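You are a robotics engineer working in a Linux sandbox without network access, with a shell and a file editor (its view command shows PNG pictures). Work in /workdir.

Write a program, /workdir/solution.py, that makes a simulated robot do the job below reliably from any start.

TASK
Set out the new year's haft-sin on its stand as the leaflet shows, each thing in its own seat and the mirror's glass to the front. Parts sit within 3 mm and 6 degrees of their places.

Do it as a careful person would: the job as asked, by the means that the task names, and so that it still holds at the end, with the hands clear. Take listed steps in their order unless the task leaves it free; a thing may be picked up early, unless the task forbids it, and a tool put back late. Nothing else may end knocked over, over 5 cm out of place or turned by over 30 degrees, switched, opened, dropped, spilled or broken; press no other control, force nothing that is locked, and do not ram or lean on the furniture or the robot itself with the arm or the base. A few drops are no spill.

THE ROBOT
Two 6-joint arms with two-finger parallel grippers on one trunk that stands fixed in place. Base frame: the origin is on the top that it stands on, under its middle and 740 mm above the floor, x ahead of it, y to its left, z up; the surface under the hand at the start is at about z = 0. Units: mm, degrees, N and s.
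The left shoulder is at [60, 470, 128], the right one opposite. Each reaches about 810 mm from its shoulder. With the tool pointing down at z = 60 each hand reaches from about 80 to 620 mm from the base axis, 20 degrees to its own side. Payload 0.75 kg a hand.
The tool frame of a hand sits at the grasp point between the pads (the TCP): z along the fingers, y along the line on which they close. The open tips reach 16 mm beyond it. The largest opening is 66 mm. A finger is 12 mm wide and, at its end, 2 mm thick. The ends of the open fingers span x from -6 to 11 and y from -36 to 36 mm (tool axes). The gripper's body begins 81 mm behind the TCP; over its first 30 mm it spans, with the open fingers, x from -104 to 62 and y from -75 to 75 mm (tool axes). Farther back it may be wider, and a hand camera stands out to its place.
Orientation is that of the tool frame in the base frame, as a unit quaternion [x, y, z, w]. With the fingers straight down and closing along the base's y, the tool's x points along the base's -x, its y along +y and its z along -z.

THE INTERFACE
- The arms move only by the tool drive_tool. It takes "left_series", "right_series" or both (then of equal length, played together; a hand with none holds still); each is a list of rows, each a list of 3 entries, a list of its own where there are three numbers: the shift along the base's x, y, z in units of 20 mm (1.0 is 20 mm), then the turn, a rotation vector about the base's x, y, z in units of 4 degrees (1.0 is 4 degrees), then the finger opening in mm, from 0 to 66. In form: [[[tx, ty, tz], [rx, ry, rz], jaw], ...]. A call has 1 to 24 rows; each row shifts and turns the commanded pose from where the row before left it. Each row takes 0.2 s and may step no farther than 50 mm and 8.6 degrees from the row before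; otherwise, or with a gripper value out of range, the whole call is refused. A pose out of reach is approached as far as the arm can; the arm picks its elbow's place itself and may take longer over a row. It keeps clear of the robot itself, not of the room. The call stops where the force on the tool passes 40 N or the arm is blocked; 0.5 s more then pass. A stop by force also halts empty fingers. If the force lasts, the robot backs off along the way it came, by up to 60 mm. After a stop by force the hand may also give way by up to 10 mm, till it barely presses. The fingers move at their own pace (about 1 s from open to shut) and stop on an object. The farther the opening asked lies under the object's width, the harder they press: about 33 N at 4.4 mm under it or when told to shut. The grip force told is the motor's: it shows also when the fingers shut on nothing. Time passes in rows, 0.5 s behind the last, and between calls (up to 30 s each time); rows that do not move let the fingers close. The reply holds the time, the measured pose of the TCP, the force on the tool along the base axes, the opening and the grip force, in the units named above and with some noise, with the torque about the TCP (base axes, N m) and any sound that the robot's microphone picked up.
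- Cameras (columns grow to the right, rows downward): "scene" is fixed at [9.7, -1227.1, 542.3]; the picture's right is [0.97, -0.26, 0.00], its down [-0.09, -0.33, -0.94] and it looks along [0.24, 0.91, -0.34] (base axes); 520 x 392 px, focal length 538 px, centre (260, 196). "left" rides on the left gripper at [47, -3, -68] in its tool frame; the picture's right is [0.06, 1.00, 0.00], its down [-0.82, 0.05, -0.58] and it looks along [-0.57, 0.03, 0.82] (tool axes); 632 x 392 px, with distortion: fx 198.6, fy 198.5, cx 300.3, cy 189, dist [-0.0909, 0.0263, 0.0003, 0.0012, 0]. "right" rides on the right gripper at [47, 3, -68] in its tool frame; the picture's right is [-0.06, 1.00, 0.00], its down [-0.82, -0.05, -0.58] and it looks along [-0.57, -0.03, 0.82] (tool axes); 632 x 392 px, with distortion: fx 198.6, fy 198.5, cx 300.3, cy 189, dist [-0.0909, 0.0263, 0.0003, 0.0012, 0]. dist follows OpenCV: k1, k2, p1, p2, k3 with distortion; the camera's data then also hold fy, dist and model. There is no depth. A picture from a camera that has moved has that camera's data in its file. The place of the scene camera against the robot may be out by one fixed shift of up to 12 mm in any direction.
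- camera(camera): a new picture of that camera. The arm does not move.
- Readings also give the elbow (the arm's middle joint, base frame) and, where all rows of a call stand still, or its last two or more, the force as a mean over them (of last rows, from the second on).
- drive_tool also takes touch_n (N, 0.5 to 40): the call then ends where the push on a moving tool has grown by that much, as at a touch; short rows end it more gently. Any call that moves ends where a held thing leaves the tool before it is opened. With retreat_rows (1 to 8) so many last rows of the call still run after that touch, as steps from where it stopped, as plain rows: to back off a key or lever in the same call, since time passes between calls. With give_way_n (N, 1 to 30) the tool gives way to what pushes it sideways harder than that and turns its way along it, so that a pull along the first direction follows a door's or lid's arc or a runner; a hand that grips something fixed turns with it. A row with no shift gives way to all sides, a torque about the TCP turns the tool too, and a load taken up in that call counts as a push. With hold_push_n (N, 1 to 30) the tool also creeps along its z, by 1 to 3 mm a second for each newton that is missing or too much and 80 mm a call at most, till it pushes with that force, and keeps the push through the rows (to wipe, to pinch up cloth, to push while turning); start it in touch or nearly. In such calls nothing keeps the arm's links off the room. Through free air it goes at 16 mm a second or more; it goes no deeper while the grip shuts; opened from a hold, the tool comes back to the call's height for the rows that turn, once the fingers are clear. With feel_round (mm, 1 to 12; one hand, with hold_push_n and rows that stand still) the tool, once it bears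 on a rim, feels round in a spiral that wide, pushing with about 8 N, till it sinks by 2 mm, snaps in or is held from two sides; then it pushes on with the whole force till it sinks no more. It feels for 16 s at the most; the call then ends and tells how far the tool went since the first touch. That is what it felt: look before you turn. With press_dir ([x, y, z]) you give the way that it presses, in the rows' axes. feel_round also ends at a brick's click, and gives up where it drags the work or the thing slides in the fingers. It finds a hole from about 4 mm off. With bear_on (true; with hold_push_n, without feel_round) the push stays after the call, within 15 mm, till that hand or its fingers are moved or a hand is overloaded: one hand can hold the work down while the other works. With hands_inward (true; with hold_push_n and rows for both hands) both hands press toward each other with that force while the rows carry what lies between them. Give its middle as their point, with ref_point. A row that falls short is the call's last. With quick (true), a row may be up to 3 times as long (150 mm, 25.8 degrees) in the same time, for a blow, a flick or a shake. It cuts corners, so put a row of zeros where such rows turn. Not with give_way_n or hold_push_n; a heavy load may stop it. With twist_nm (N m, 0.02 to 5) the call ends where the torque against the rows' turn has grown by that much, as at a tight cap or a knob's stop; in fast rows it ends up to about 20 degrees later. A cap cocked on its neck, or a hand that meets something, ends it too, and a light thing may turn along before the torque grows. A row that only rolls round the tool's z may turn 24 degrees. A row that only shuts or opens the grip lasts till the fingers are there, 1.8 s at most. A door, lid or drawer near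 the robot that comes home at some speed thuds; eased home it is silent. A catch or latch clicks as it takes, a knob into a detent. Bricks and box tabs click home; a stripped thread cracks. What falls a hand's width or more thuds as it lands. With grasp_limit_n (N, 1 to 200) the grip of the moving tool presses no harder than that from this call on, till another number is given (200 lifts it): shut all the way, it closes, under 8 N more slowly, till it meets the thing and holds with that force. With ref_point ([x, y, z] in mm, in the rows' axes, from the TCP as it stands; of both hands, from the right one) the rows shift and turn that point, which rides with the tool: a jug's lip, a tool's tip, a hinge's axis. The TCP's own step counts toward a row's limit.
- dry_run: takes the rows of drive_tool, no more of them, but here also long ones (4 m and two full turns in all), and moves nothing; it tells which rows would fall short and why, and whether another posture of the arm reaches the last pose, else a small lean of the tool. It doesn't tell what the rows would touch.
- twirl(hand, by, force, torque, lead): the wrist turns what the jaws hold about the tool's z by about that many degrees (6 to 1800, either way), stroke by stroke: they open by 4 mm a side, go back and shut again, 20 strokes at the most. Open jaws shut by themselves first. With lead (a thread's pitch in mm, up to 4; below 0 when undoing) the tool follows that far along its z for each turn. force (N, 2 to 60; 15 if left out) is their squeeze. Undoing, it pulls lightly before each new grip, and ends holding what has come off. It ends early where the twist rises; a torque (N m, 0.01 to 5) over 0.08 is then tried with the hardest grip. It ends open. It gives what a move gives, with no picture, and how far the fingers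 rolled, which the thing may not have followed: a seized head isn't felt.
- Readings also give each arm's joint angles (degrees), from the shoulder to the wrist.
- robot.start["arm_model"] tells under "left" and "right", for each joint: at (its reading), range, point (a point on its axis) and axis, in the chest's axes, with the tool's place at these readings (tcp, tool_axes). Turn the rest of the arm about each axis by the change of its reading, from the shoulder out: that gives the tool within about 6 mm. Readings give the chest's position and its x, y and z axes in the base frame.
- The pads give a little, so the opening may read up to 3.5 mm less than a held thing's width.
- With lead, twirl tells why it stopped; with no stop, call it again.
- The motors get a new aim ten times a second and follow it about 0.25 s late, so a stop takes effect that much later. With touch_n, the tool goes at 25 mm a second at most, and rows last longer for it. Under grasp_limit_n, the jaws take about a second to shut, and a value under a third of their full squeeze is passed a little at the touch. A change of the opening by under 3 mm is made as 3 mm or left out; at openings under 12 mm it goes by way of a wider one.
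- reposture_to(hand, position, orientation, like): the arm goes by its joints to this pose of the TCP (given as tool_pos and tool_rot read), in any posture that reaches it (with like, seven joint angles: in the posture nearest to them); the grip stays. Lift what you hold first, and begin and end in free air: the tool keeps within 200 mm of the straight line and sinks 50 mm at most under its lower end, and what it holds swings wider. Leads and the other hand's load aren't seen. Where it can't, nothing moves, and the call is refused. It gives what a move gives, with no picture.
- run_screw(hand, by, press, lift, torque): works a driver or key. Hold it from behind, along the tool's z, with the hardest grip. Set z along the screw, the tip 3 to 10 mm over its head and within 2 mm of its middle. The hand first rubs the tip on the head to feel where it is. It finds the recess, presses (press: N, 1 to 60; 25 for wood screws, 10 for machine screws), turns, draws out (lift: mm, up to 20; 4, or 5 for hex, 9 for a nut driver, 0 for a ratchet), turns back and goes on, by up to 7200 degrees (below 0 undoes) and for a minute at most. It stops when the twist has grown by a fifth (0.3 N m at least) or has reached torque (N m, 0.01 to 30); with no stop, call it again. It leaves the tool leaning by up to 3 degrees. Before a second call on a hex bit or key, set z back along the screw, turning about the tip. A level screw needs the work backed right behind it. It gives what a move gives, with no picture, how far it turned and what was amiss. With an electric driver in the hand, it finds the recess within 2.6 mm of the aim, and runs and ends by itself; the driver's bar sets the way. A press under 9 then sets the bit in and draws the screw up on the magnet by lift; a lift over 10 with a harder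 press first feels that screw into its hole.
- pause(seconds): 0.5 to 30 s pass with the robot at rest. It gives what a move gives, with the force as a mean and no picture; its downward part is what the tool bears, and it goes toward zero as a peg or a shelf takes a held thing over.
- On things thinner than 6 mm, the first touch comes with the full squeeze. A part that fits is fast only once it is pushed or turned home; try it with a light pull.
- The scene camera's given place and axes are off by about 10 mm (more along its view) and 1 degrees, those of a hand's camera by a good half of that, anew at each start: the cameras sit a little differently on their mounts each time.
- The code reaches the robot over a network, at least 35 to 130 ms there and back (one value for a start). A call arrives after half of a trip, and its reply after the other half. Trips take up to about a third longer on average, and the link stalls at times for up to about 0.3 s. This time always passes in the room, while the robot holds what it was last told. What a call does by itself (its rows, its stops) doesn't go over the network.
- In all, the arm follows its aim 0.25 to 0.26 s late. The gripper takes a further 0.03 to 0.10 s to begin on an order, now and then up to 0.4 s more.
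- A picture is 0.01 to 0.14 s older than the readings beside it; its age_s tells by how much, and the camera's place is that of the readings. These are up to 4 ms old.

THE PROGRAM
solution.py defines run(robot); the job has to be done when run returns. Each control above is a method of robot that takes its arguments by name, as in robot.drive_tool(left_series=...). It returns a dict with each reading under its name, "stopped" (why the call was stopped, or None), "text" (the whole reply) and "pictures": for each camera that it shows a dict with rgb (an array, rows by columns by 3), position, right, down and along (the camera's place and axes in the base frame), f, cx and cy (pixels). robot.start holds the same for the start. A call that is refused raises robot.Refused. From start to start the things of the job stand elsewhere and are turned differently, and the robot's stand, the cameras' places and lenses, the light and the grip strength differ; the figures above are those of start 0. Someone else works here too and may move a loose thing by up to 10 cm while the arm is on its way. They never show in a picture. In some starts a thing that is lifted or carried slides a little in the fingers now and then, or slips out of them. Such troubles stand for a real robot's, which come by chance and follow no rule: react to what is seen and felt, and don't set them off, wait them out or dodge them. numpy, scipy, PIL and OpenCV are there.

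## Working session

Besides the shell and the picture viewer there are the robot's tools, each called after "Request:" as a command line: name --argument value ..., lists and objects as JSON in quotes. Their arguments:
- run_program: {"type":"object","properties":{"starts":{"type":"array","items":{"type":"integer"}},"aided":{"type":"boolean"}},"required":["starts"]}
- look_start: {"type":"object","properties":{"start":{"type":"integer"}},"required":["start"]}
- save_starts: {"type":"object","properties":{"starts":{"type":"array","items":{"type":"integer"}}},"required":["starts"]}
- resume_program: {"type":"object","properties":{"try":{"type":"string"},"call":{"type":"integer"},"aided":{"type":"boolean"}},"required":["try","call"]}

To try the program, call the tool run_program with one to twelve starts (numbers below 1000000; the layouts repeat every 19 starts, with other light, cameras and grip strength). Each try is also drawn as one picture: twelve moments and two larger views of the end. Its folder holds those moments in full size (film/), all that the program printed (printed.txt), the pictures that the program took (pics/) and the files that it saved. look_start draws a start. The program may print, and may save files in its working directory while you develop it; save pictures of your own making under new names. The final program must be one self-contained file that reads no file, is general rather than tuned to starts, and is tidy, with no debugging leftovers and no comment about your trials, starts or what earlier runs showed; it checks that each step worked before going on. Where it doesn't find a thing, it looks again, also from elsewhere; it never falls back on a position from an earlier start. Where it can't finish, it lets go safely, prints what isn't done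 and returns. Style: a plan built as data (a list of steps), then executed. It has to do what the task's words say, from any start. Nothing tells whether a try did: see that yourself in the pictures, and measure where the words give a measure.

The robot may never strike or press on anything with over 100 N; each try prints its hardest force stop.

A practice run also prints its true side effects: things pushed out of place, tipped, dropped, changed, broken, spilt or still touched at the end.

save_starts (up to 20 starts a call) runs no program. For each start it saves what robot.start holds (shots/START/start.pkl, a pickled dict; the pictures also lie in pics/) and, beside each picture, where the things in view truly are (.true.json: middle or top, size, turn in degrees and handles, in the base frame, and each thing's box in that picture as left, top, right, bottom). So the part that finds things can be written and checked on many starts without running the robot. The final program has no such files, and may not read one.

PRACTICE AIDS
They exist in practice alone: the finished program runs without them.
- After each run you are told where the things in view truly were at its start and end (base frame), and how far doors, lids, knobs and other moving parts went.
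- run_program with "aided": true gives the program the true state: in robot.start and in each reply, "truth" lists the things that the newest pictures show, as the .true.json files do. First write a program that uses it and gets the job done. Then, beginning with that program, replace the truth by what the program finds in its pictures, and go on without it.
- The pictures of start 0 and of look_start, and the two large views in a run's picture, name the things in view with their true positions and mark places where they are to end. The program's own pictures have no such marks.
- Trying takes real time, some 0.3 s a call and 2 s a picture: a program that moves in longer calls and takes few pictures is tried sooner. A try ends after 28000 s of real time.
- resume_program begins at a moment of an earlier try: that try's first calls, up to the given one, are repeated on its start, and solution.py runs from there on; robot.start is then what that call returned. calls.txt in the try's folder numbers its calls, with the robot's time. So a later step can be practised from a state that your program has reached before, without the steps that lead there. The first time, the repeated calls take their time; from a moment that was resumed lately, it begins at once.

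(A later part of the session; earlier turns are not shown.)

```bash
cd /workdir; sed -n 185,243p src/b_shape.py; cat src/d_arm.py src/e_see.py
```

```text
              [("lilac", spots((4, 24), (10, 20), (16, 16))), ("not lilac", spots((27, 16)))],
              21, 40, hold=21.5, width=39, squeeze=18, spins=np.arange(0, 45, 7.5))
STICK = Kind("candlestick",
             [lathed("gold", (15.8, 0), (15.8, 8), crisp=False, decals=[Piece(ring(15.8, 8), "gold")]),
              lathed("gold", (7, 14), (8.1, 22), (6.2, 32), crisp=False),
              lathed("gold", (6.2, 32), (9.2, 41), (6, 46), crisp=False),
              lathed("gold", (17, 48.5), (17, 50.5)),
              lathed("gold", (10.6, 50.5), (10.6, 66.5), crisp=False,
                     decals=[Piece(ring(10.6, 66.5), "gold"), Piece(ring(6.9, 64.5), "any", dark=True)])],
             [("gold", spots((2, 25), (13, 50))), ("gold", spots((11, 4))), ("gold", spots((9, 65))),
              ("not gold", spots((25, 56)))],
             17, 67, hold=61, width=21.2, squeeze=25, count=2, holds=(24,))
CANDLE = Kind("candle", [lathed("red", (5.9, 0), (6.2, 77.5), (2.4, 85.3))],
              [("red", spots((2, 55), (2, 75))), ("red", spots((2, 28), (2, 40))),
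               ("not red", spots((16, 75)))],
              6.5, 90, hold=66, width=12.4, squeeze=18, count=2, stands=False, holds=(50, 34))
MIRROR = Kind("mirror", mirror_shape(),
              [("gold", arch(0, (31, 124), (15, 135), (0, 144))),
               ("gold", [(0, 45, z) for z in range(40, 110, 15)]),
               ("gold", [(0, -45, z) for z in range(40, 110, 15)])],
              50, 150, hold=140, width=11.6, squeeze=33, round=False, stands=False)
COIN_BOWL = bowl("coin bowl", "blue", "gold", 37)
SUMAC_BOWL = bowl("sumac bowl", "white", "wine", 41)
PURPLE_BOWL = bowl("purple bowl", "purple", "purple")
YELLOW_BOWL = bowl("yellow bowl", "gold", "gold")
PUDDING_BOWL = bowl("pudding bowl", "pink", "brown")
OLEASTER_BOWL = bowl("oleaster bowl", "green", "brown", 42)
SPROUT_BOWL = bowl("sprout bowl", "teal", "grass", 62,
                   lathed("pink", (22.5, 42), (22.5, 45.4), decals=[Piece(ring(22.5, 45.4), "grass", dark=True)]),
                   lathed("grass", (21, 45.4), (23, 60), floor=np.inf))
RED_EGG, BLUE_EGG = egg("red egg", "red"), egg("blue egg", "blue")
KINDS = [STICK, CANDLE, MIRROR, OLEASTER_BOWL, SPROUT_BOWL, PUDDING_BOWL, BLUE_EGG, RED_EGG,
         PURPLE_BOWL, COIN_BOWL, YELLOW_BOWL, SUMAC_BOWL, GARLIC, APPLE]


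@dataclass(eq=False)
class Thing:
    """A thing in the room, and where it was last seen."""
    kind: Kind
    pose: np.ndarray
    home: np.ndarray = None  # its pose when it last stood beside the stand

    @property
    def place(self):
        return self.pose[:3, 3]

    @property
    def middle(self):
        return carry(self.pose, Z * self.kind.height / 2)

    @property
    def heights(self):
        return carry(self.pose, self.kind.points)[:, 2]

    @property
    def toppled(self):
        return bool(angle_between(self.pose[:3, 2], Z) > 20)



# ---------------------------------------------------------------------- arms

class Trouble(Exception):
    """A move or a step didn't go as it should."""


class NoWay(Trouble):
    """A move wasn't begun, for want of room."""


# How far an arm may be out: joint zeros, place of its base, shift and turn of its camera.
FLAW_SPREAD = np.array([2, 1, 1, 4, 4, 5, 10, 10, 4, 6, 6, 6, 0.6, 0.6, 0.6])
LEARNING = np.array([0.25, 0.4, 0.45, 0.25, 0.3, 0.25])  # how much of a joint's miss is put down to sag
OPEN = 66.0


def trailing(joints):
    """By how many degrees gravity pulls each joint off its aim, and friction holds it back."""
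    _, lift, elbow, roll, pitch, _ = np.radians(joints).T
    hand = np.sin(lift + elbow) * np.cos(pitch) + np.cos(lift + elbow) * np.sin(pitch) * np.cos(roll)
    weight = 0.2 * np.cos(lift) + np.sin(lift) + 0.75 * np.sin(lift + elbow) + 0.13 * hand
    gravity = np.outer(weight, [0, 0.9, 0, 0, 0, 0]) + np.outer(hand, [0, 0, 0.1, 0, 0.58, 0]) + [0, 0, 0.5, 0, 0, 0]
    return gravity, np.outer(abs(weight), [0, 0.48, 0, 0, 0, 0]) + [0.28, 0.08, 0.42, 0.1, 0.08, 0.25]


def camera_pose(picture):
    axes = np.array([picture[axis] for axis in ("right", "down", "along")]).T
    return frame(picture["position"], Rotation.from_matrix(axes).as_matrix())


class Arm:
    """An arm and its camera; it drives to true poses despite friction and false readings."""

    def __init__(self, robot, side):
        self.robot, self.side = robot, side
        model = robot.start["arm_model"][side]
        self.linkage = Linkage(np.add(robot.start["chest position"], model["point"][1]),
                               np.sign(model["axis"][0][2]))
        self.flaws, self.sag = np.zeros(len(FLAW_SPREAD)), np.zeros(6)
        self.correction = np.eye(4)              # of the tool's pose, by the latest sight of the stand
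        self.jaw = self.clamped = OPEN           # the opening asked for, and that at which the load was gripped
        self.load = None
        self.grip = self.first_grip = np.eye(4)  # the load's pose in the tool, now and as it was taken
        self.read(robot.pause(seconds=1))
        self.command, self.adrift = self.linkage.forward(self.joints), True  # adrift: it is only a guess
        self.mount = inverse(self.command) @ camera_pose(self.picture())

    def read(self, reply):
        """Takes up a reply; the tool's place refines the joints' rounded angles."""
        joints = np.delete(reply[self.side + "_joint angles"], 2)
        tips = self.linkage.forward(joints + np.eye(7, 6) * 0.01)[:, :3, 3]
        slope = (tips[:6] - tips[6]).T / 0.01
        miss = reply[self.side + "_tool_pos"] - tips[6]
        self.joints = joints + slope.T @ np.linalg.solve(slope @ slope.T + np.eye(3), miss)
        self.opening = reply[self.side + "_opening"]
        if self.load:
            self.load.pose = self.tool @ self.grip

    def tool_at(self, joints, flaws=None):
        flaws = self.flaws if flaws is None else flaws
        return self.correction @ shifted(self.linkage.forward(joints + flaws[:6]), flaws[6:9])

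    def eye(self, flaws=None):
        """The camera's true pose in the tool's axes."""
        return nudged(self.mount, (self.flaws if flaws is None else flaws)[9:])

    def joints_for(self, poses):
        return self.linkage.solve(shifted(inverse(self.correction) @ poses, -self.flaws[6:9])) - self.flaws[:6]

    @property
    def tool(self):
        return self.tool_at(self.joints)

    @property
    def slipped(self):
        return self.load and self.opening < max(self.clamped - 6, 2)

    def picture(self):
        return self.robot.camera(camera=self.side)["pictures"][self.side]

    def look(self):
        view = View(self.picture(), self.joints, self.opening)
        dump(self) #D
        return self.locate(view)

    def locate(self, view):
        view.tool = self.tool_at(view.joints)
        view.pose = view.tool @ self.eye()
        return view

    def call(self, control, **arguments):
        """Calls a control that moves this arm; it is a Trouble if that stops or falls short."""
        reply = control(**arguments)
        self.read(reply)
        complaint = (self.slipped and f"the {self.load.kind.name} has slipped out" or reply["stopped"]
                     or "out of reach" in reply["text"] and "a pose is out of reach")
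        if complaint:
            self.command = self.linkage.forward(self.joints) if reply["stopped"] else self.holding()
            self.adrift = True
            raise Trouble(f"{self.side} arm: {complaint}")

    def reposture(self, pose):
        """Goes to a pose by the joints if it can, after which the commanded pose is known exactly."""
        with suppress(self.robot.Refused):
            self.call(self.robot.reposture_to, hand=self.side, position=list(pose[:3, 3]),
                      orientation=list(Rotation.from_matrix(pose[:3, :3]).as_quat()),
                      like=list(np.insert(self.linkage.solve(pose), 2, 0)))
            self.command, self.adrift = pose, False
        if self.adrift: note('  reposture refused',self.joints) #D

    def holding(self):
        """The commanded pose that keeps the arm where it is."""
        return self.linkage.forward(self.joints + self.sag - trailing(self.joints[None])[0][0])

    def anchor(self):
        """In free air, makes sure of the commanded pose if it is only a guess."""
        if self.adrift:
            self.reposture(self.holding())

    def send(self, commands, jaw=None, still=2, **options):
        """Plays commanded poses, one to a row, and then rests for some rows."""
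        self.jaw = self.jaw if jaw is None else float(np.clip(jaw, 0, OPEN))
        rows = []
        for pose in commands:
            step, self.command = offset(pose, self.command), pose
            count = int(max(length(step[:3]) / 45, length(step[3:]) / 8)) + 1
            rows += [[list(step[:3] / 20 / count), list(step[3:] / 4 / count), self.jaw]] * count
        rows += [[[0, 0, 0], [0, 0, 0], self.jaw]] * still
        for first in range(0, len(rows), 24):
            self.call(self.robot.drive_tool, **{self.side + "_series": rows[first:first + 24]}, **options)

    def steer(self, path, still=2, free=True):
        """Drives through joint angles, leading each joint by its sag and friction.

        After a move through free air, what is left of the miss corrects the sag.
        """
        path = np.atleast_2d(path)
        steps = np.diff(np.vstack([self.joints, path]), axis=0)
        way = np.sign(steps) * (abs(steps) > 0.01)
        gravity, friction = trailing(path)
        self.send(self.linkage.forward(path + self.sag - gravity + friction * way), still=still)
        if free and not self.adrift:
            self.sag += LEARNING * (path[-1] - self.joints).clip(-1, 1) * abs(way[-1])

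    def glide(self, goal, pace=9, free=True):
        """Drives straight to a pose, by about `pace` mm to a row."""
        step = offset(goal, self.tool)
        rows = int(length(step * np.repeat([1, 4], 3)) / pace) + 2
        self.steer(self.joints_for(nudged(self.tool, np.outer(np.arange(1, rows + 1) / rows, step))), free=free)

    def set_jaw(self, jaw, **options):
        self.send([], jaw, still=3, **options)

    def feel_round(self):
        """Feels in a spiral for the seat on whose rim the load bears, and presses it in."""
        with suppress(Trouble):  # to find the seat counts as a stop
            self.send([], still=3, hold_push_n=4, feel_round=4.5, press_dir=[0, 0, -1])
            self.command, self.adrift = self.holding(), True
        note('  felt',Rec.last['stopped'],[l for l in Rec.last['text'].split('\n') if 'went' in l]) #D

    def at_height(self, joints, point, height):
        """These joint angles with the shoulder turned to bring a point of the tool to a height."""
        joints = np.array(joints)
        for _ in range(3):
            here = carry(self.tool_at(joints), point)
            lever = length(here[:2] - self.linkage.shoulder[:2])
            joints[1] += np.degrees((here[2] - height) / lever)
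        return joints

    def landing(self, joints, point, height):
        return carry(self.tool_at(self.at_height(joints, point, height)), point)[:2]

    def line_up(self, pose, point, rise, tolerance):
        """Hovers so that the shoulder alone can then lower a point of the tool to its place.

        Friction makes the big joints coarse, so the last trimming is left to the wrist.
        """
        goal = carry(pose, point)
        hover = self.at_height(self.joints_for(pose), point, goal[2] + rise)
        for attempt in range(7):
            landing = self.landing(self.joints, point, goal[2])
            miss, wanted = goal[:2] - landing, self.joints.copy()
            astray = abs(hover - self.joints) > [0.3, np.inf, 0.6, 1.5, 1.5, 0.7]
            too_high = carry(self.tool, point)[2] - goal[2] - rise
            note('  line',miss,'dz',too_high,'dq',hover-self.joints) #D
            if astray.any():
                wanted = np.where(astray | (abs(hover - self.joints) > 0.15), hover, wanted)
            elif length(miss) > tolerance + 0.05 * attempt:
                slope = np.array([self.landing(self.joints + step, point, goal[2]) - landing
                                  for step in np.eye(6)[3:5]]).T
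                wanted[3:5] += slope.T @ np.linalg.solve(slope @ slope.T + 0.1 * np.eye(2), miss)
            elif abs(too_high) < 0.4 * rise:
                return
            level = self.at_height(wanted, point, goal[2] + rise)
            wanted[1] = level[1] if abs(level[1] - self.joints[1]) > 0.03 * rise else self.joints[1]
            self.steer(np.linspace(self.joints, wanted, int(abs(wanted - self.joints).max() / 1.2) + 2)[1:])

    def lower(self, point, height):
        """Lowers a point of the tool by the shoulder alone; returns the height that it gets to."""
        rows = int(abs(carry(self.tool, point)[2] - height) / 3) + 2
        self.steer(np.linspace(self.joints, self.at_height(self.joints, point, height), rows + 1)[1:], free=False)
        return carry(self.tool, point)[2]


# --------------------------------------------------------------- calibration

@dataclass
class Sighting:
    """The stand or the fingers as a view showed them, and how far to trust that."""
    view: View
    seen: np.ndarray
    weight: np.ndarray

    @classmethod
    def of(cls, view, camera, fit, slack):
        doubt = 6 * inverse(fit.information + 1e-4 * np.eye(6)) + np.diag(np.square(np.repeat(slack, 3)))
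        return cls(view, inverse(camera) @ fit.pose, np.linalg.cholesky(inverse(doubt)).T)


def sight_fingers(arm, view, span):
    """Finds the fingertips in a view, within a span of where the arm's camera expects them."""
    eye, shape, pose = arm.eye(), finger_shape(view.jaw, FINGERTIP), np.eye(4)
    close = copy.copy(view)
    close.pose = eye
    looks = [(close, view.inside)]
    for reach, spacing, blur in ((span, 2, 2.5), (3, 1, 1)):
        steps = lattice([reach] * 3 + [0] * 3, spacing)
        pose = ranked(looks, shape, pose, nudged(pose, steps), blur)[0]
    fit = fit_edges(looks, shape, pose, [5, 5, 5, 1, 1, 2], (4, 3, 2, 2))
    note('  fingers',arm.side,fit.hits,fit.share,offset(fit.pose,np.eye(4))) #D
    return Sighting.of(view, eye, fit, (0.8, 0.8)) if fit.share > 0.7 else None


def sight_stand(view, guess, span, things=()):
    """Finds the stand in a view whose direction may be out by some degrees."""
    looks, pose = [(view, view.unhidden((t.kind.shape, t.pose) for t in things))], guess
    for spans, spacings, blur in (([0, 0, 0, span, span, span], 1.2, 3),
                                  ([0, 0, 2 * span, 1.8, 1.8, 1.8], [1, 1, 4, 0.6, 0.6, 0.6], 1.5)):
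        steps = nudged(view.pose, lattice(spans, spacings)) @ inverse(view.pose)
        pose = ranked(looks, STAND, pose, steps @ pose, blur)[0]
    fit = fit_edges(looks, STAND, pose, [15, 15, 15, 4, 4, 4], (6, 5, 4, 3, 3, 2, 2))
    note('  stand',fit.hits,fit.share,offset(fit.pose,guess)) #D
    return Sighting.of(view, view.pose, fit, (0.4, 0.08)) if fit.share > 0.6 and fit.hits > 120 else None


def level_pose(x, y, yaw):
    return frame((x, y, 0), turn(Z, yaw))


def yaw_of(pose):
    return np.degrees(np.arctan2(pose[..., 1, 0] - pose[..., 0, 1], pose[..., 0, 0] + pose[..., 1, 1]))


def calibrate(arms, stand, of_stand, of_fingers):
    """Fits the arms' flaws and the stand's pose to the sightings; returns that pose."""
    def errors(values):
        pose, found = level_pose(*values[:3]), [values[2:3] / 5]
        for arm, flaws in zip(arms, values[3:].reshape(len(arms), -1)):
            found.append(flaws / FLAW_SPREAD)
            eye = arm.eye(flaws)
            for sightings, origin in ((of_stand[arm], pose), (of_fingers[arm], np.eye(4))):
                if sightings:
                    joints = np.array([s.view.joints for s in sightings])
                    tools = arm.tool_at(joints, flaws) if origin is pose else np.eye(4)
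                    misses = offset(tools @ eye @ [s.seen for s in sightings], origin)
                    found.append(([s.weight for s in sightings] @ misses[..., None]).ravel())
        return np.concatenate(found)

    values = np.r_[stand[:2, 3], yaw_of(stand), np.ravel([arm.flaws for arm in arms])]
    for loss in ("soft_l1", "cauchy"):
        values = least_squares(errors, values, loss=loss, f_scale=2.5, max_nfev=20).x
    note('calibrated',values[:3],np.percentile(abs(errors(values)),[50,90,100]),'\n',values[3:].reshape(2,-1)) #D
    for arm, flaws in zip(arms, values[3:].reshape(len(arms), -1)):
        arm.flaws = flaws
    return level_pose(*values[:3])


# ------------------------------------------------------------ finding things

STAND_SIGNS = [("wood", np.vstack([rectangle(-95, 95, -155, 155, 30)[::5], spots((60, 30))])),
               ("not wood", rectangle(-135, 135, -195, 195, 25)[::5])]
AREA_WEIGHT = 0.5  # of a patch of the right colour, against a bit of outline


def resemblance(looks, signs, poses):
    """How well the pictures show the signs' colours for a thing at each pose, from 0 to 1."""
    score = np.ones(len(poses))
    for colour, points in signs:
        world, hits, seen = carry(poses, points), 0, 0.1 * len(points)
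        for view, free in looks:
            pixels, rays = view.project(world), world - view.pose[:3, 3]
            weight = lookup(free, pixels) * (rays[..., 2] ** 2 / (rays ** 2).sum(-1)) ** 2
            alike = np.max([view.like(name, pixels) for name in colour.removeprefix("not ").split(" or ")], 0)
            hits += (alike * weight).sum(1)
            seen += weight.sum(1)
        score *= 1 - hits / seen if colour.startswith("not ") else np.sqrt(hits / seen)
    return score


def grid(xs, ys, spacing):
    x, y = np.meshgrid(np.arange(*xs, spacing), np.arange(*ys, spacing))
    return np.c_[x.ravel(), y.ravel(), np.zeros(x.size)]


def rough_stand(views):
    """The stand's pose as one arm's views show it by its colour, or None."""
    looks = [(view, view.unhidden()) for view in views]
    places = grid((200, 500), (-250, 250), 12)
    poses = frame(places[:, None], turn(Z, np.arange(-16, 17, 4))).reshape(-1, 4, 4)
    score = resemblance(looks, STAND_SIGNS, poses)
    note('rough stand',score.max(),offset(poses[score.argmax()],np.eye(4))) #D
    return poses[score.argmax()] if score.max() > 0.3 else None


def measure(looks, kind, guess, spread, search, hidden=(-np.inf,)):
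    """Fits a thing's outline, starting from the best few poses up to `search` from the guess."""
    shape, pivot, fits = sunk(kind.shape, *hidden), Z * kind.hold, []
    spacing = np.repeat([1.7, np.degrees(4 / max(kind.height, kind.radius))], 3)
    for spun in guess @ frame(rotation=turn(Z, kind.spins)):
        poses = ranked(looks, shape, spun, nudged(spun, lattice(search, spacing), pivot), 1.4)
        for _ in range(max(4 // len(kind.spins), 1)):
            if len(poses):
                fits.append(fit_edges(looks, shape, poses[0], spread, (3, 2, 2), spun, pivot))
                poses = poses[length(offset(poses, poses[0], pivot) / spacing, axis=1) > 1.9]
    return best_of(fits)


def clearest(looks, point, count):
    return sorted(looks, key=lambda look: -clearness(*look, point))[:count]


def area_score(looks, kind, pose):
    return area_scores(looks, kind.shape, pose, pose[None], ORIGIN)[0]


def likely_places(looks, kind, places, count=3):
    """Some places, well apart, where the pictures show a thing's colours."""
    (colours, _), = kind.body
    cores = [ring(0.4 * kind.radius, z, count=4) for z in (kind.radius, kind.height / 2)]
    score = sum(resemblance(looks, [(colours, core)], frame(places)) for core in cores)
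    for _ in range(count):
        if score.max(initial=0) > 0.5:
            best = places[score.argmax()]
            score[length(places - best, axis=1) < 45] = 0
            yield best


def hunt(looks, thing, place):
    """The best fit for a round thing that stands or lies near a place, with its colours counted in."""
    kind, guesses = thing.kind, []
    shape, pivot, reach = kind.shape, Z * kind.height / 2, kind.height / 3 + 12

    def fitted(pose, tilt, search):
        fit = measure(looks, kind, pose, [6, 6, 3, tilt, tilt, 6], search)
        return replace(fit, merit=fit.merit + AREA_WEIGHT * area_score(looks, kind, fit.pose))

    def at_best_height(fit, tilt):
        rays = [view.pose[:3, 3] - carry(fit.pose, pivot) for view, _ in looks]
        poses = [shifted(fit.pose, ray / ray[2] * rise) for ray in rays for rise in range(-16, 41, 8) if rise]
        fits = [fitted(pose, tilt, [3, 3, 3, 0, 0, 0]) for pose in poses if Thing(kind, pose).heights.min() > -4]
        return surest(fit, best_of(fits + [fit]))

    for rest in [*shifted(np.array(kind.rests()), place), thing.pose]:
        near = nudged(rest, lattice([reach, reach, 0, 0, 0, 0], 4))
        areas = area_scores(looks, shape, rest, near, pivot)
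        rough = near[areas.argmax()]
        near = nudged(rough, lattice([5, 5, 3, 0, 0, 0], [1.7, 1.7, 3, 1, 1, 1]))
        edges = edge_scores(looks, shape, rough, near, 1.6)
        guesses.append((edges.max() + AREA_WEIGHT * areas.max(), near[edges.argmax()]))
    guesses = [pose for _, pose in sorted(guesses, key=lambda guess: -guess[0])]
    standing = fitted(max(guesses, key=lambda pose: pose[2, 2] > 0.99), 1, [3, 3, 3, 0, 0, 0])
    lying = sorted((fitted(pose, 4, [1.5, 1.5, 0, 0, 0, 5]) for pose in guesses[:8]), key=lambda fit: -fit.merit)
    lying += [fitted(fit.pose, 4, [3, 3, 1.5, 6, 6, 6]) for fit in lying[:2]]
    return surest(at_best_height(standing, 1), at_best_height(best_of(lying), 4))


def candidates(looks, kind, places):
    """(merit, thing) for the likeliest of these places for a kind of thing."""
    colour, points = kind.signs[0]
    middle = [(0, 0, np.mean(points, 0)[2])]
    poses = frame(places[resemblance(looks, [(colour, middle)], frame(places)) > 0.35])
    score = resemblance(looks, kind.signs, poses)
    for _ in range(kind.count + 2):
        if not (score > 0.15).any():
            return
        best = poses[score.argmax()]
        fit = measure(clearest(looks, carry(best, middle[0]), 3), kind, best, [8, 8, 3, 1, 1, 8], [8, 8, 3, 0, 0, 0])
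        colours = resemblance(looks, kind.signs, fit.pose[None])[0]
        note('    cand',kind.name,fit.pose[:3,3],score.max(),colours,fit.share,fit.hits) #D
        yield max(score.max(), colours) * fit.share, Thing(kind, fit.pose)
        score[length(poses[:, :3, 3] - best[:3, 3], axis=1) < 30] = 0


def clearness(view, free, point):
    """How well a view shows the surroundings of a point."""
    around = point + ring(25, 0, count=8)
    ray = point - view.pose[:3, 3]
    return lookup(free, view.project(around)).mean() ** 2 * -ray[2] / length(ray) ** 2


def apart(a, b):
    """Whether two things can both be where they were seen."""
    room = sum(thing.kind.radius if thing.kind.round else 8 for thing in (a, b))
    return length(a.place[:2] - b.place[:2]) > 0.7 * room


def find_things(looks, wanted, places, others):
    """The things of the wanted kinds (named once for each) that the pictures show."""
    found = [each for kind in dict.fromkeys(wanted) for each in candidates(looks, kind, places)]
    wanted, things = list(wanted), []
    for merit, thing in sorted(found, key=lambda each: -each[0]):
        if merit > 0.15 and thing.kind in wanted and all(apart(thing, t) for t in [*things, *others]):
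            wanted.remove(thing.kind)
            things.append(thing)
            note('  found',thing.kind.name,thing.place,merit) #D
    return things
```

```bash
cd /workdir; cat src/f_plan.py src/g_work.py
```

```text
# ------------------------------------------------------------- keeping clear

PINCH = np.array([3.9, 0, 12])  # the point of the tool between the fingertips
REACH = 585                     # how far from its shoulder a wrist is taken
CRUISE = 105                    # an empty hand stays this high, over whatever may have been moved
KNUCKLES = [(0, 33, -36), (0, -33, -36)]
KNUCKLE_ROOM = 172              # the robot keeps these points of a hand nearly so far from its arm's foot
HAND_BALLS = np.array([(x, y, -82, 16) for x in (-11, 11) for y in range(-60, 61, 20)]
                      + [(52, 0, -76, 13), (35, 0, -92, 17), (-80, 0, -116, 29), (-45, 0, -108, 24)]
                      + [(-100, y, z - 116, 9) for y, z, _ in ring(25, 0, count=8)]
                      + [(0, 0, z, 34) for z in (-115, -145, -175, -200)], float)


def slab(pose, half_x, half_y, top, radius=0.0, bottom=-1000.0, at=(0, 0)):
    """An obstacle: an upright block with rounded corners; with no sides left, a post."""
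    return (*carry(pose, (*at, 0))[:2], np.radians(yaw_of(pose)), half_x, half_y, radius, bottom, top)


def post(place, radius, top, bottom=-1000.0):
    return slab(frame(place), 0, 0, top, radius, bottom)


def slabs_of(thing):
    kind, pose = thing.kind, thing.pose
    if not kind.round:
        return [slab(pose, 7, half, pose[2, 3] + top) for half, top in ((50, 122), (38, 140), (18, 151))]
    if not thing.toppled:
        return [post(thing.middle, kind.radius, pose[2, 3] + kind.height)]
    middles = carry(pose, np.outer(np.linspace(0.15, 0.85, 5) * kind.height, Z))
    return [post(middle, kind.radius, thing.heights.max()) for middle in middles]


def load_balls(kind):
    if not kind.round:
        return np.array([(0, y, z, 6) for z, half in zip(range(6, 150, 12), [20, 20] + [44] * 7 + [38, 30, 15])
                         for y in np.linspace(-half, half, 9)])
    return np.array([(*point, 0) for z in np.linspace(0, kind.height, 5) for point in ring(kind.radius, z, count=12)])


def body_balls(arm, joints, jaw, loaded=True):
    """Middles and radii of balls that fill an arm, its hand and its load."""
    cuts = np.array([FINGERTIP[0], FINGERTIP[1], (-45, -24, 26, 5, 30), (-68, -26, 26, 6, 38)])
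    along = [np.interp(np.arange(-66, 16, 9), cuts[::-1, 0], column[::-1]) for column in cuts.T]
    fingers = [(x, side * (jaw / 2 + y), z, 0) for z, x0, x1, y0, y1 in zip(*along) for side in (1, -1)
               for x, y in ((x0, y0), (x1, y0), (x0, y1), (x1, y1), ((x0 + x1) / 2, y1))]
    balls = np.vstack([fingers, HAND_BALLS])
    if arm.load and loaded:
        load = load_balls(arm.load.kind)
        balls = np.vstack([balls, np.c_[carry(arm.grip, load[:, :3]), load[:, 3]]])
    tools = arm.tool_at(joints)
    wrist, elbow = carry(tools, -HAND * Z), arm.linkage.elbow(joints)
    forearm = np.stack([wrist + part * (elbow - wrist) for part in np.linspace(0.12, 1, 8)], -2)
    return (np.concatenate([carry(tools, balls[:, :3]), forearm], -2), np.r_[balls[:, 3], [38] * 8])


def gaps(middles, radii, obstacles):
    """For each obstacle, how near each set of balls comes to it."""
    found = []
    for x, y, yaw, half_x, half_y, radius, bottom, top in obstacles:
        dx, dy, z = middles[..., 0] - x, middles[..., 1] - y, middles[..., 2]
        beside = np.hypot((abs(dx * np.cos(yaw) + dy * np.sin(yaw)) - half_x).clip(0),
                          (abs(dy * np.cos(yaw) - dx * np.sin(yaw)) - half_y).clip(0)) - radius
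        above = np.maximum(z - top, bottom - z)
        gap = np.hypot(beside.clip(0), above.clip(0)) + np.maximum(beside, above).clip(None, 0)
        found.append((gap - radii).min(1))
    return np.array(found)


def clearance(middles, radii, obstacles):
    return gaps(middles, radii, obstacles).min(0)


def allowed(joints):
    return ((joints > JOINT_LOW) & (joints < JOINT_HIGH)).all(-1)


def strain(arm, poses):
    """How awkward tool poses are for an arm; infinite where it can't take them."""
    joints = arm.joints_for(poses)
    stretch = length(carry(poses, -HAND * Z) - arm.linkage.shoulder, axis=-1)
    knuckles = carry(arm.linkage.forward(joints), KNUCKLES) - arm.linkage.shoulder * (1, 1, 0.12)
    cramp = KNUCKLE_ROOM - length(knuckles, axis=-1).min(-1)
    excesses = [(stretch - 510) / 35, cramp / 5, abs(joints[..., 3]) / 45, abs(joints[..., 5]) / 110,
                (45 - joints[..., 4]) / 15, (joints[..., 2] - 150) / 15]
    return np.where(allowed(joints), (np.clip(excesses, 0, None) ** 2).sum(0), np.inf)


def swing(arm, start, end, parts):
    """Poses between two, with the wrist going round the shoulder and the hand's slope kept."""
    def split(pose):
        wrist = carry(pose, -HAND * Z) - arm.linkage.shoulder
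        bearing = np.degrees(np.arctan2(wrist[1], wrist[0]))
        heading = np.degrees(np.arctan2(-pose[0, 1], pose[1, 1]))
        values = [bearing, length(wrist[:2]), wrist[2], (heading - bearing + 180) % 360 - 180]
        return np.array(values), turn(Z, -heading) @ pose[:3, :3]

    (a, slope_a), (b, slope_b) = split(start), split(end)
    bearing, out, up, heading = (a + np.outer(parts, b - a)).T
    rotation = turn(Z, bearing + heading) @ from_rotvec(np.outer(parts, to_rotvec(slope_b @ slope_a.T))) @ slope_a
    wrist = arm.linkage.shoulder + turn(Z, bearing)[..., 0] * out[:, None] + np.outer(up, Z)
    return frame(wrist + HAND * rotation[..., 2], rotation)


def extent(arm, start, end):
    """The length of a swing, with a degree counted as 4 mm."""
    poses = swing(arm, start, end, np.linspace(0, 1, 5))
    return length(offset(poses[1:], poses[:-1]) * np.repeat([1, 4], 3), axis=1).sum()


def raised(arm, pose, level):
    """The pose lifted to a level, as far as the arm's reach and joints let it."""
    pose = shifted(pose, Z * max(level - pose[2, 3], 0))
    wrist = carry(pose, -HAND * Z) - arm.linkage.shoulder
    out = length(wrist[:2])
    excess = max(out - np.sqrt(max(REACH ** 2 - wrist[2] ** 2, 0)), 0)
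    joints = arm.joints_for(shifted(pose, -excess * wrist * [1, 1, 0] / out))
    return arm.tool_at(joints.clip(JOINT_LOW + 1, JOINT_HIGH - 1))


def routes(arm, start, goal):
    """Ways from start to goal as lists of poses: up and over first, then round about."""
    levels = np.arange(max(min(start[2, 3], goal[2, 3]), 0 if arm.load else CRUISE), 340, 22)
    ends = [(raised(arm, start, level), raised(arm, goal, level)) for level in levels]
    for out, back in ends:
        yield [start, out, back, goal]
    for detour in (50, 100, 160):
        for (out, back), part in itertools.product(ends[::2], (0.5, 0.8, 0.2)):
            for aside in ring(detour, 0, count=8):
                yield [start, out, shifted(swing(arm, out, back, [part])[0], aside), back, goal]


def plan_route(arm, goal, obstacles, jaw, room=16):
    """The first route that leaves room all the way (less only near its ends), else the roomiest."""
    ends = np.array([arm.tool, goal])
    at_ends = clearance(*body_balls(arm, arm.joints_for(ends), jaw), obstacles)
    best, best_spare = None, -np.inf
    for route in routes(arm, *ends):
        poses = np.vstack([swing(arm, a, b, np.linspace(0, 1, int(extent(arm, a, b) / 10) + 2)[1:])
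                           for a, b in zip(route, route[1:])])
        away = length(poses[:, None, :2, 3] - ends[:, :2, 3], axis=2)
        joints = arm.joints_for(poses)
        if not allowed(joints[length(poses[:, :3, 3] - ends[0, :3, 3], axis=1) > 30]).all():
            continue
        wanted = np.minimum((at_ends - 1 + 0.2 * away).min(1), room)
        spare = (clearance(*body_balls(arm, joints, jaw), obstacles) - wanted).min()
        if spare > best_spare:
            best, best_spare = route, spare
        if spare >= 0:
            break
    note('  route',arm.side,best_spare,at_ends,*[p[:3,3].round() for p in best or []]) #D
    if best_spare < -0.6 * room:
        raise NoWay(f"the {arm.side} arm has no clear way")
    return best


def follow(arm, route, pace):
    """Drives a route at about `pace` mm to a row, easing in and out of each leg."""
    path = []
    for a, b in zip(route, route[1:]):
        size = extent(arm, a, b)
        if size > 1:
            rows = int(size / pace + np.sqrt(size) / 4) + 2
            parts = np.r_[np.linspace(0, 1, rows + 1)[1:], 1]
            path.extend(arm.joints_for(swing(arm, a, b, (parts + (1 - np.cos(np.pi * parts)) / 2) / 2)))
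    if path:
        arm.steer(path[:-1])


def viewpoints(arm, target, distances, obstacles, ahead=9, room=22):
    """Clear tool poses whose camera has a point `ahead` degrees off the fingers' way, with their strain."""
    toward = target - arm.linkage.shoulder
    bearing = np.degrees(np.arctan2(toward[1], toward[0]))
    heading, lean, distance = np.array(list(itertools.product(range(-75, 76, 15), range(-10, 41, 10), distances))).T
    rotation = pointing(bearing + heading, lean)
    camera = target - pointing(bearing + heading, lean + ahead)[..., 2] * distance[:, None]
    poses = frame(camera - rotation @ arm.mount[:3, 3], rotation)
    cost = strain(arm, poses)
    good = (cost < 6) & (clearance(*body_balls(arm, arm.joints_for(poses), OPEN), obstacles) > room)
    return poses[good], cost[good]


def varied(arm, poses, cost, count):
    """Some of the poses: the easiest, and then those that differ most from the ones chosen."""
    chosen, joints = list(np.argsort(cost)[:1]), arm.joints_for(poses) * [3, 2, 1, 1.5, 1.5, 0.5]
    while 0 < len(chosen) < min(count, len(poses)):
        unlike = length(joints[:, None] - joints[chosen], axis=2).min(1)
        chosen.append(np.argmax(unlike / (1 + 0.1 * cost)))
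    return poses[chosen]


# ------------------------------------------------------------- the workplace

# Where the left hand looks the table over from: x, y, heading and lean; the right one mirrors it.
SURVEY = [(330, 400, 0, -5), (200, 330, -20, -20), (170, 200, -30, -15), (260, 130, 0, -10),
          (360, 110, -10, 5), (430, 150, 10, 10), (440, 330, -20, 8), (420, 470, 10, 5),
          (300, 480, 30, -5)]
OTHER_TOURS = [(20, 45), (-35, -30)]  # the shifts of that round when it has to be made again
TABLE = ((20, 570), (-640, 640))
# What stays behind where some things stood: half depth, half width, top and corner radius.
HOLDERS = {CANDLE: (0, 0, 23, 14), MIRROR: (17, 37, 23), RED_EGG: (0, 0, 12, 18), BLUE_EGG: (0, 0, 12, 18)}


class Workplace:
    """The two arms, and what they have seen of the table."""

    def __init__(self, robot):
        self.arms = [Arm(robot, side) for side in ("left", "right")]
        self.stand, self.things, self.holders, self.surveyed = level_pose(336, 0, 0), [], [], False
        self.vanished = []  # things that are somewhere round where they were last known
        Rec.job=self #D

    def other(self, arm):
        return self.arms[arm is self.arms[0]]

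    def nearest(self, place):
        """The arms, the one on the side of a place first."""
        return sorted(self.arms, key=lambda arm: length(arm.linkage.shoulder - place))

    def fixtures(self, floor):
        """The stand, the furniture and the robot's own trunk, as obstacles; the table comes first."""
        stand = self.stand
        found = [slab(stand, 2000, 2000, floor if self.surveyed else 175),
                 slab(stand, 108, 168, BOARD_TOP), slab(stand, 32, 168, STEP_TOP, at=(76, 0)),
                 post((-10, 0, 0), 60, 50), post((-10, 0, 0), 45, 1000)]
        found += [slab(stand, 0, 0, 40, 20, at=(0, side * CUP_Y)) for side in (1, -1)]
        found += [slab(np.eye(4), 200, 2000, top, at=(200 + x, 0)) for x, top in ((583, 90), (610, 170), (655, 500))]
        for each in self.arms:
            found += [post(each.linkage.shoulder, 100, 25), post(each.linkage.shoulder, 72, 165)]
        return found + self.holders

    def clutter(self, *without, floor=TRAY_TOP):
        """The fixtures and all things but some, as obstacles."""
        return self.fixtures(floor) + [s for thing in self.things if thing not in without for s in slabs_of(thing)]

    def obstacles(self, arm):
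        """All that an arm has to keep clear of, the other arm included."""
        other = self.other(arm)
        middles, radii = body_balls(other, other.joints, other.jaw)
        unseen = [post(t.middle, 130, STEP_TOP + t.kind.height) for t in self.vanished if t.kind in self.missing()]
        return self.clutter(arm.load) + unseen + [
            post(middle, radius + 8, middle[2] + radius + 8, middle[2] - radius - 8)
            for number, (middle, radius) in enumerate(zip(middles, radii)) if radius > 0 or number % 9 == 0]

    def travel(self, arm, goal):
        arm.anchor()
        route = plan_route(arm, goal, self.obstacles(arm), max(arm.opening, arm.jaw))
        follow(arm, route, 22 if arm.load else 32)
        arm.anchor()

    def aside(self, arm):
        return frame((280, 450 * np.sign(arm.linkage.shoulder[1]), 260), pointing(0, 0))

    def park(self, arm):
        if length(arm.tool[:3, 3] - self.aside(arm)[:3, 3]) > 40:
            self.travel(arm, self.aside(arm))

    def tour(self, arm, shift=(0, 0)):
        """Pictures of an arm's half of the table."""
        side, views, arm.jaw = np.sign(arm.linkage.shoulder[1]), [], OPEN
        self.park(self.other(arm))
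        for x, y, heading, lean in SURVEY:
            self.travel(arm, frame((x + shift[0], side * (y + shift[1]), 255), pointing(side * heading, lean)))
            views.append(arm.look())
        return views

    def visit(self, place, distances, count):
        """Brings one hand after the other to some viewpoints on a place, and yields it at each."""
        for arm in self.nearest(place):
            self.park(self.other(arm))
            arm.jaw = OPEN
            for pose in varied(arm, *viewpoints(arm, place, distances, self.obstacles(arm)), count):
                with suppress(NoWay):
                    self.travel(arm, pose)
                    yield arm

    def study_stand(self, arm):
        """Pictures of an arm's half of the table and of the stand, and the stand's rough pose."""
        views = []
        for shift in [(0, 0)] + OTHER_TOURS:
            views += self.tour(arm, shift)
            if (stand := rough_stand(views)) is not None:
                break
        else:
            raise Trouble("the stand isn't to be seen")
        poses = varied(arm, *viewpoints(arm, carry(stand, BOARD_TOP * Z), (250, 300), self.obstacles(arm)), 8)
        for pose, jaw in zip(sorted(poses, key=lambda p: arm.joints_for(p)[5]), itertools.cycle((45, 25, OPEN))):
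            arm.jaw = jaw
            self.travel(arm, pose)
            views.append(arm.look())
        arm.jaw = OPEN
        return views, stand

    def survey(self):
        """Calibrates both arms on the stand, and finds the things."""
        for arm in self.arms:
            arm.reposture(self.aside(arm))
        views, guesses = {}, {}
        of_stand, of_fingers = {arm: [] for arm in self.arms}, {arm: [] for arm in self.arms}
        for arm in self.arms:
            views[arm], guesses[arm] = self.study_stand(arm)
        self.stand = guesses[self.arms[0]]
        for finger_span, stand_span in ((12, 9), (0, 2)):
            for arm in self.arms:
                of_fingers[arm] = [s for view in views[arm][-6:] if (s := sight_fingers(arm, view, finger_span))]
            calibrate(self.arms, self.stand, of_stand, of_fingers)
            for arm in self.arms:
                located = [arm.locate(view) for view in views[arm]]
                guess = self.stand if of_stand[arm] else guesses[arm]
                near = [view for view in located if clearness(view, view.unhidden(), guess[:3, 3]) > 0]
                of_stand[arm] = [s for view in near if (s := sight_stand(view, guess, stand_span))]
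            self.stand = calibrate(self.arms, self.stand, of_stand, of_fingers)
        note('sightings',[(len(of_stand[a]),len(of_fingers[a])) for a in self.arms]) #D
        if not all(len(of_stand[arm]) > 2 and of_fingers[arm] for arm in self.arms):
            raise Trouble("the arms can't be calibrated")
        self.take_stock([arm.locate(view) for arm in self.arms for view in views[arm]])
        self.search_table()
        self.holders = [slab(t.pose, *HOLDERS[t.kind]) for t in self.things if t.kind in HOLDERS]
        self.surveyed = True

    def floor(self, xs, ys):
        """Places on the table, the tray and the stand."""
        places = grid(xs, ys, 4)
        on_step = carry(inverse(self.stand), places)[:, 0] > 44
        places[:, 2] = np.where(self.on_stand(places), np.where(on_step, STEP_TOP, BOARD_TOP), TRAY_TOP / 2)
        return places

    def on_stand(self, places):
        return (abs(carry(inverse(self.stand), places)[..., :2]) < (112, 172)).all(-1)

    def missing(self):
        """The kinds of things that aren't known, once for each thing."""
        return [kind for kind in KINDS for _ in range(kind.count - sum(t.kind is kind for t in self.things))]

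    def take_stock(self, views):
        """Takes up the missing things that these views show."""
        places = self.floor(*TABLE)
        looks = [(view, view.unhidden()) for view in views]
        self.things += find_things(looks, self.missing(), places[~self.on_stand(places)], self.things)

    def search_table(self):
        """Looks the table over again, from other places, while something is missing."""
        for shift in OTHER_TOURS:
            if self.missing():
                views = [view for arm in self.arms for view in self.tour(arm, shift)]
                self.take_stock(views)
                for kind in self.missing():
                    thing = Thing(kind, self.stand)
                    self.things += [thing] * self.spot(thing, views, 700)

    def unhidden(self, view, thing=None, pose=None):
        """A look at a thing (at another pose, maybe) or at the stand: the view, and its uncovered pixels."""
        eye, bodies, distance = view.pose[:3, 3], [], np.inf
        if thing:
            middle = carry(thing.pose if pose is None else pose, Z * thing.kind.height / 2)
            distance = length(middle - eye)
            if not self.on_stand(middle) and self.on_stand(np.linspace(eye, middle)).any():
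                bodies.append((STAND, self.stand))
        bodies += [(t.kind.shape, t.pose) for t in self.things if t is not thing and length(t.middle - eye) < distance]
        bodies += [(finger_shape(arm.opening, part), arm.tool) for arm in self.arms for part in FINGER_PARTS
                   if length(arm.tool - view.tool) > 50]
        return view, view.unhidden(bodies)

    def spot(self, thing, views, span=150):
        """Seeks a thing round where it was, however it lies; tells whether the views show it."""
        kind, others = thing.kind, [t for t in self.things if t is not thing]
        looks = [(view, view.unhidden((t.kind.shape, t.pose) for t in others)) for view in views]
        places = self.floor(*[np.clip((at - span, at + span), *ends) for at, ends in zip(thing.middle, TABLE)])
        found = [] if kind.round else [(0, t.pose) for t in find_things(looks, [kind], places, others)]
        for place in likely_places(looks, kind, places, 3 * kind.round):
            near = [self.unhidden(view, thing, frame(place)) for view, _ in clearest(looks, place + Z * kind.radius, 2)]
            fit = hunt(near, thing, place)
            colours = area_score(near, kind, fit.pose)
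            note('  hunt',kind.name,int(fit.merit),fit.share,fit.hits,colours,carry(fit.pose,Z*kind.height/2),fit.pose[:3,2],truth(kind,fit.pose)) #D
            if fit.hits > 20 and fit.share > 0.5 and colours > 0 and all(apart(Thing(kind, fit.pose), t) for t in others):
                found.append((fit.merit, fit.pose))
        thing.pose = max(found, key=lambda each: each[0], default=(0, thing.pose))[1]
        return bool(found)

    def find_again(self, thing):
        """Looks for a thing from one place after another; it counts as missing till it is seen."""
        self.things.remove(thing)
        self.vanished.append(thing)
        views, place = [], thing.middle * (1, 1, 0) + Z * thing.kind.height / 2
        for arm in self.visit(place, (200, 250), 3):
            views.append(arm.look())
            if len(views) > 1 and self.spot(thing, views):
                self.vanished.remove(thing)
                self.things.append(thing)
                return
```

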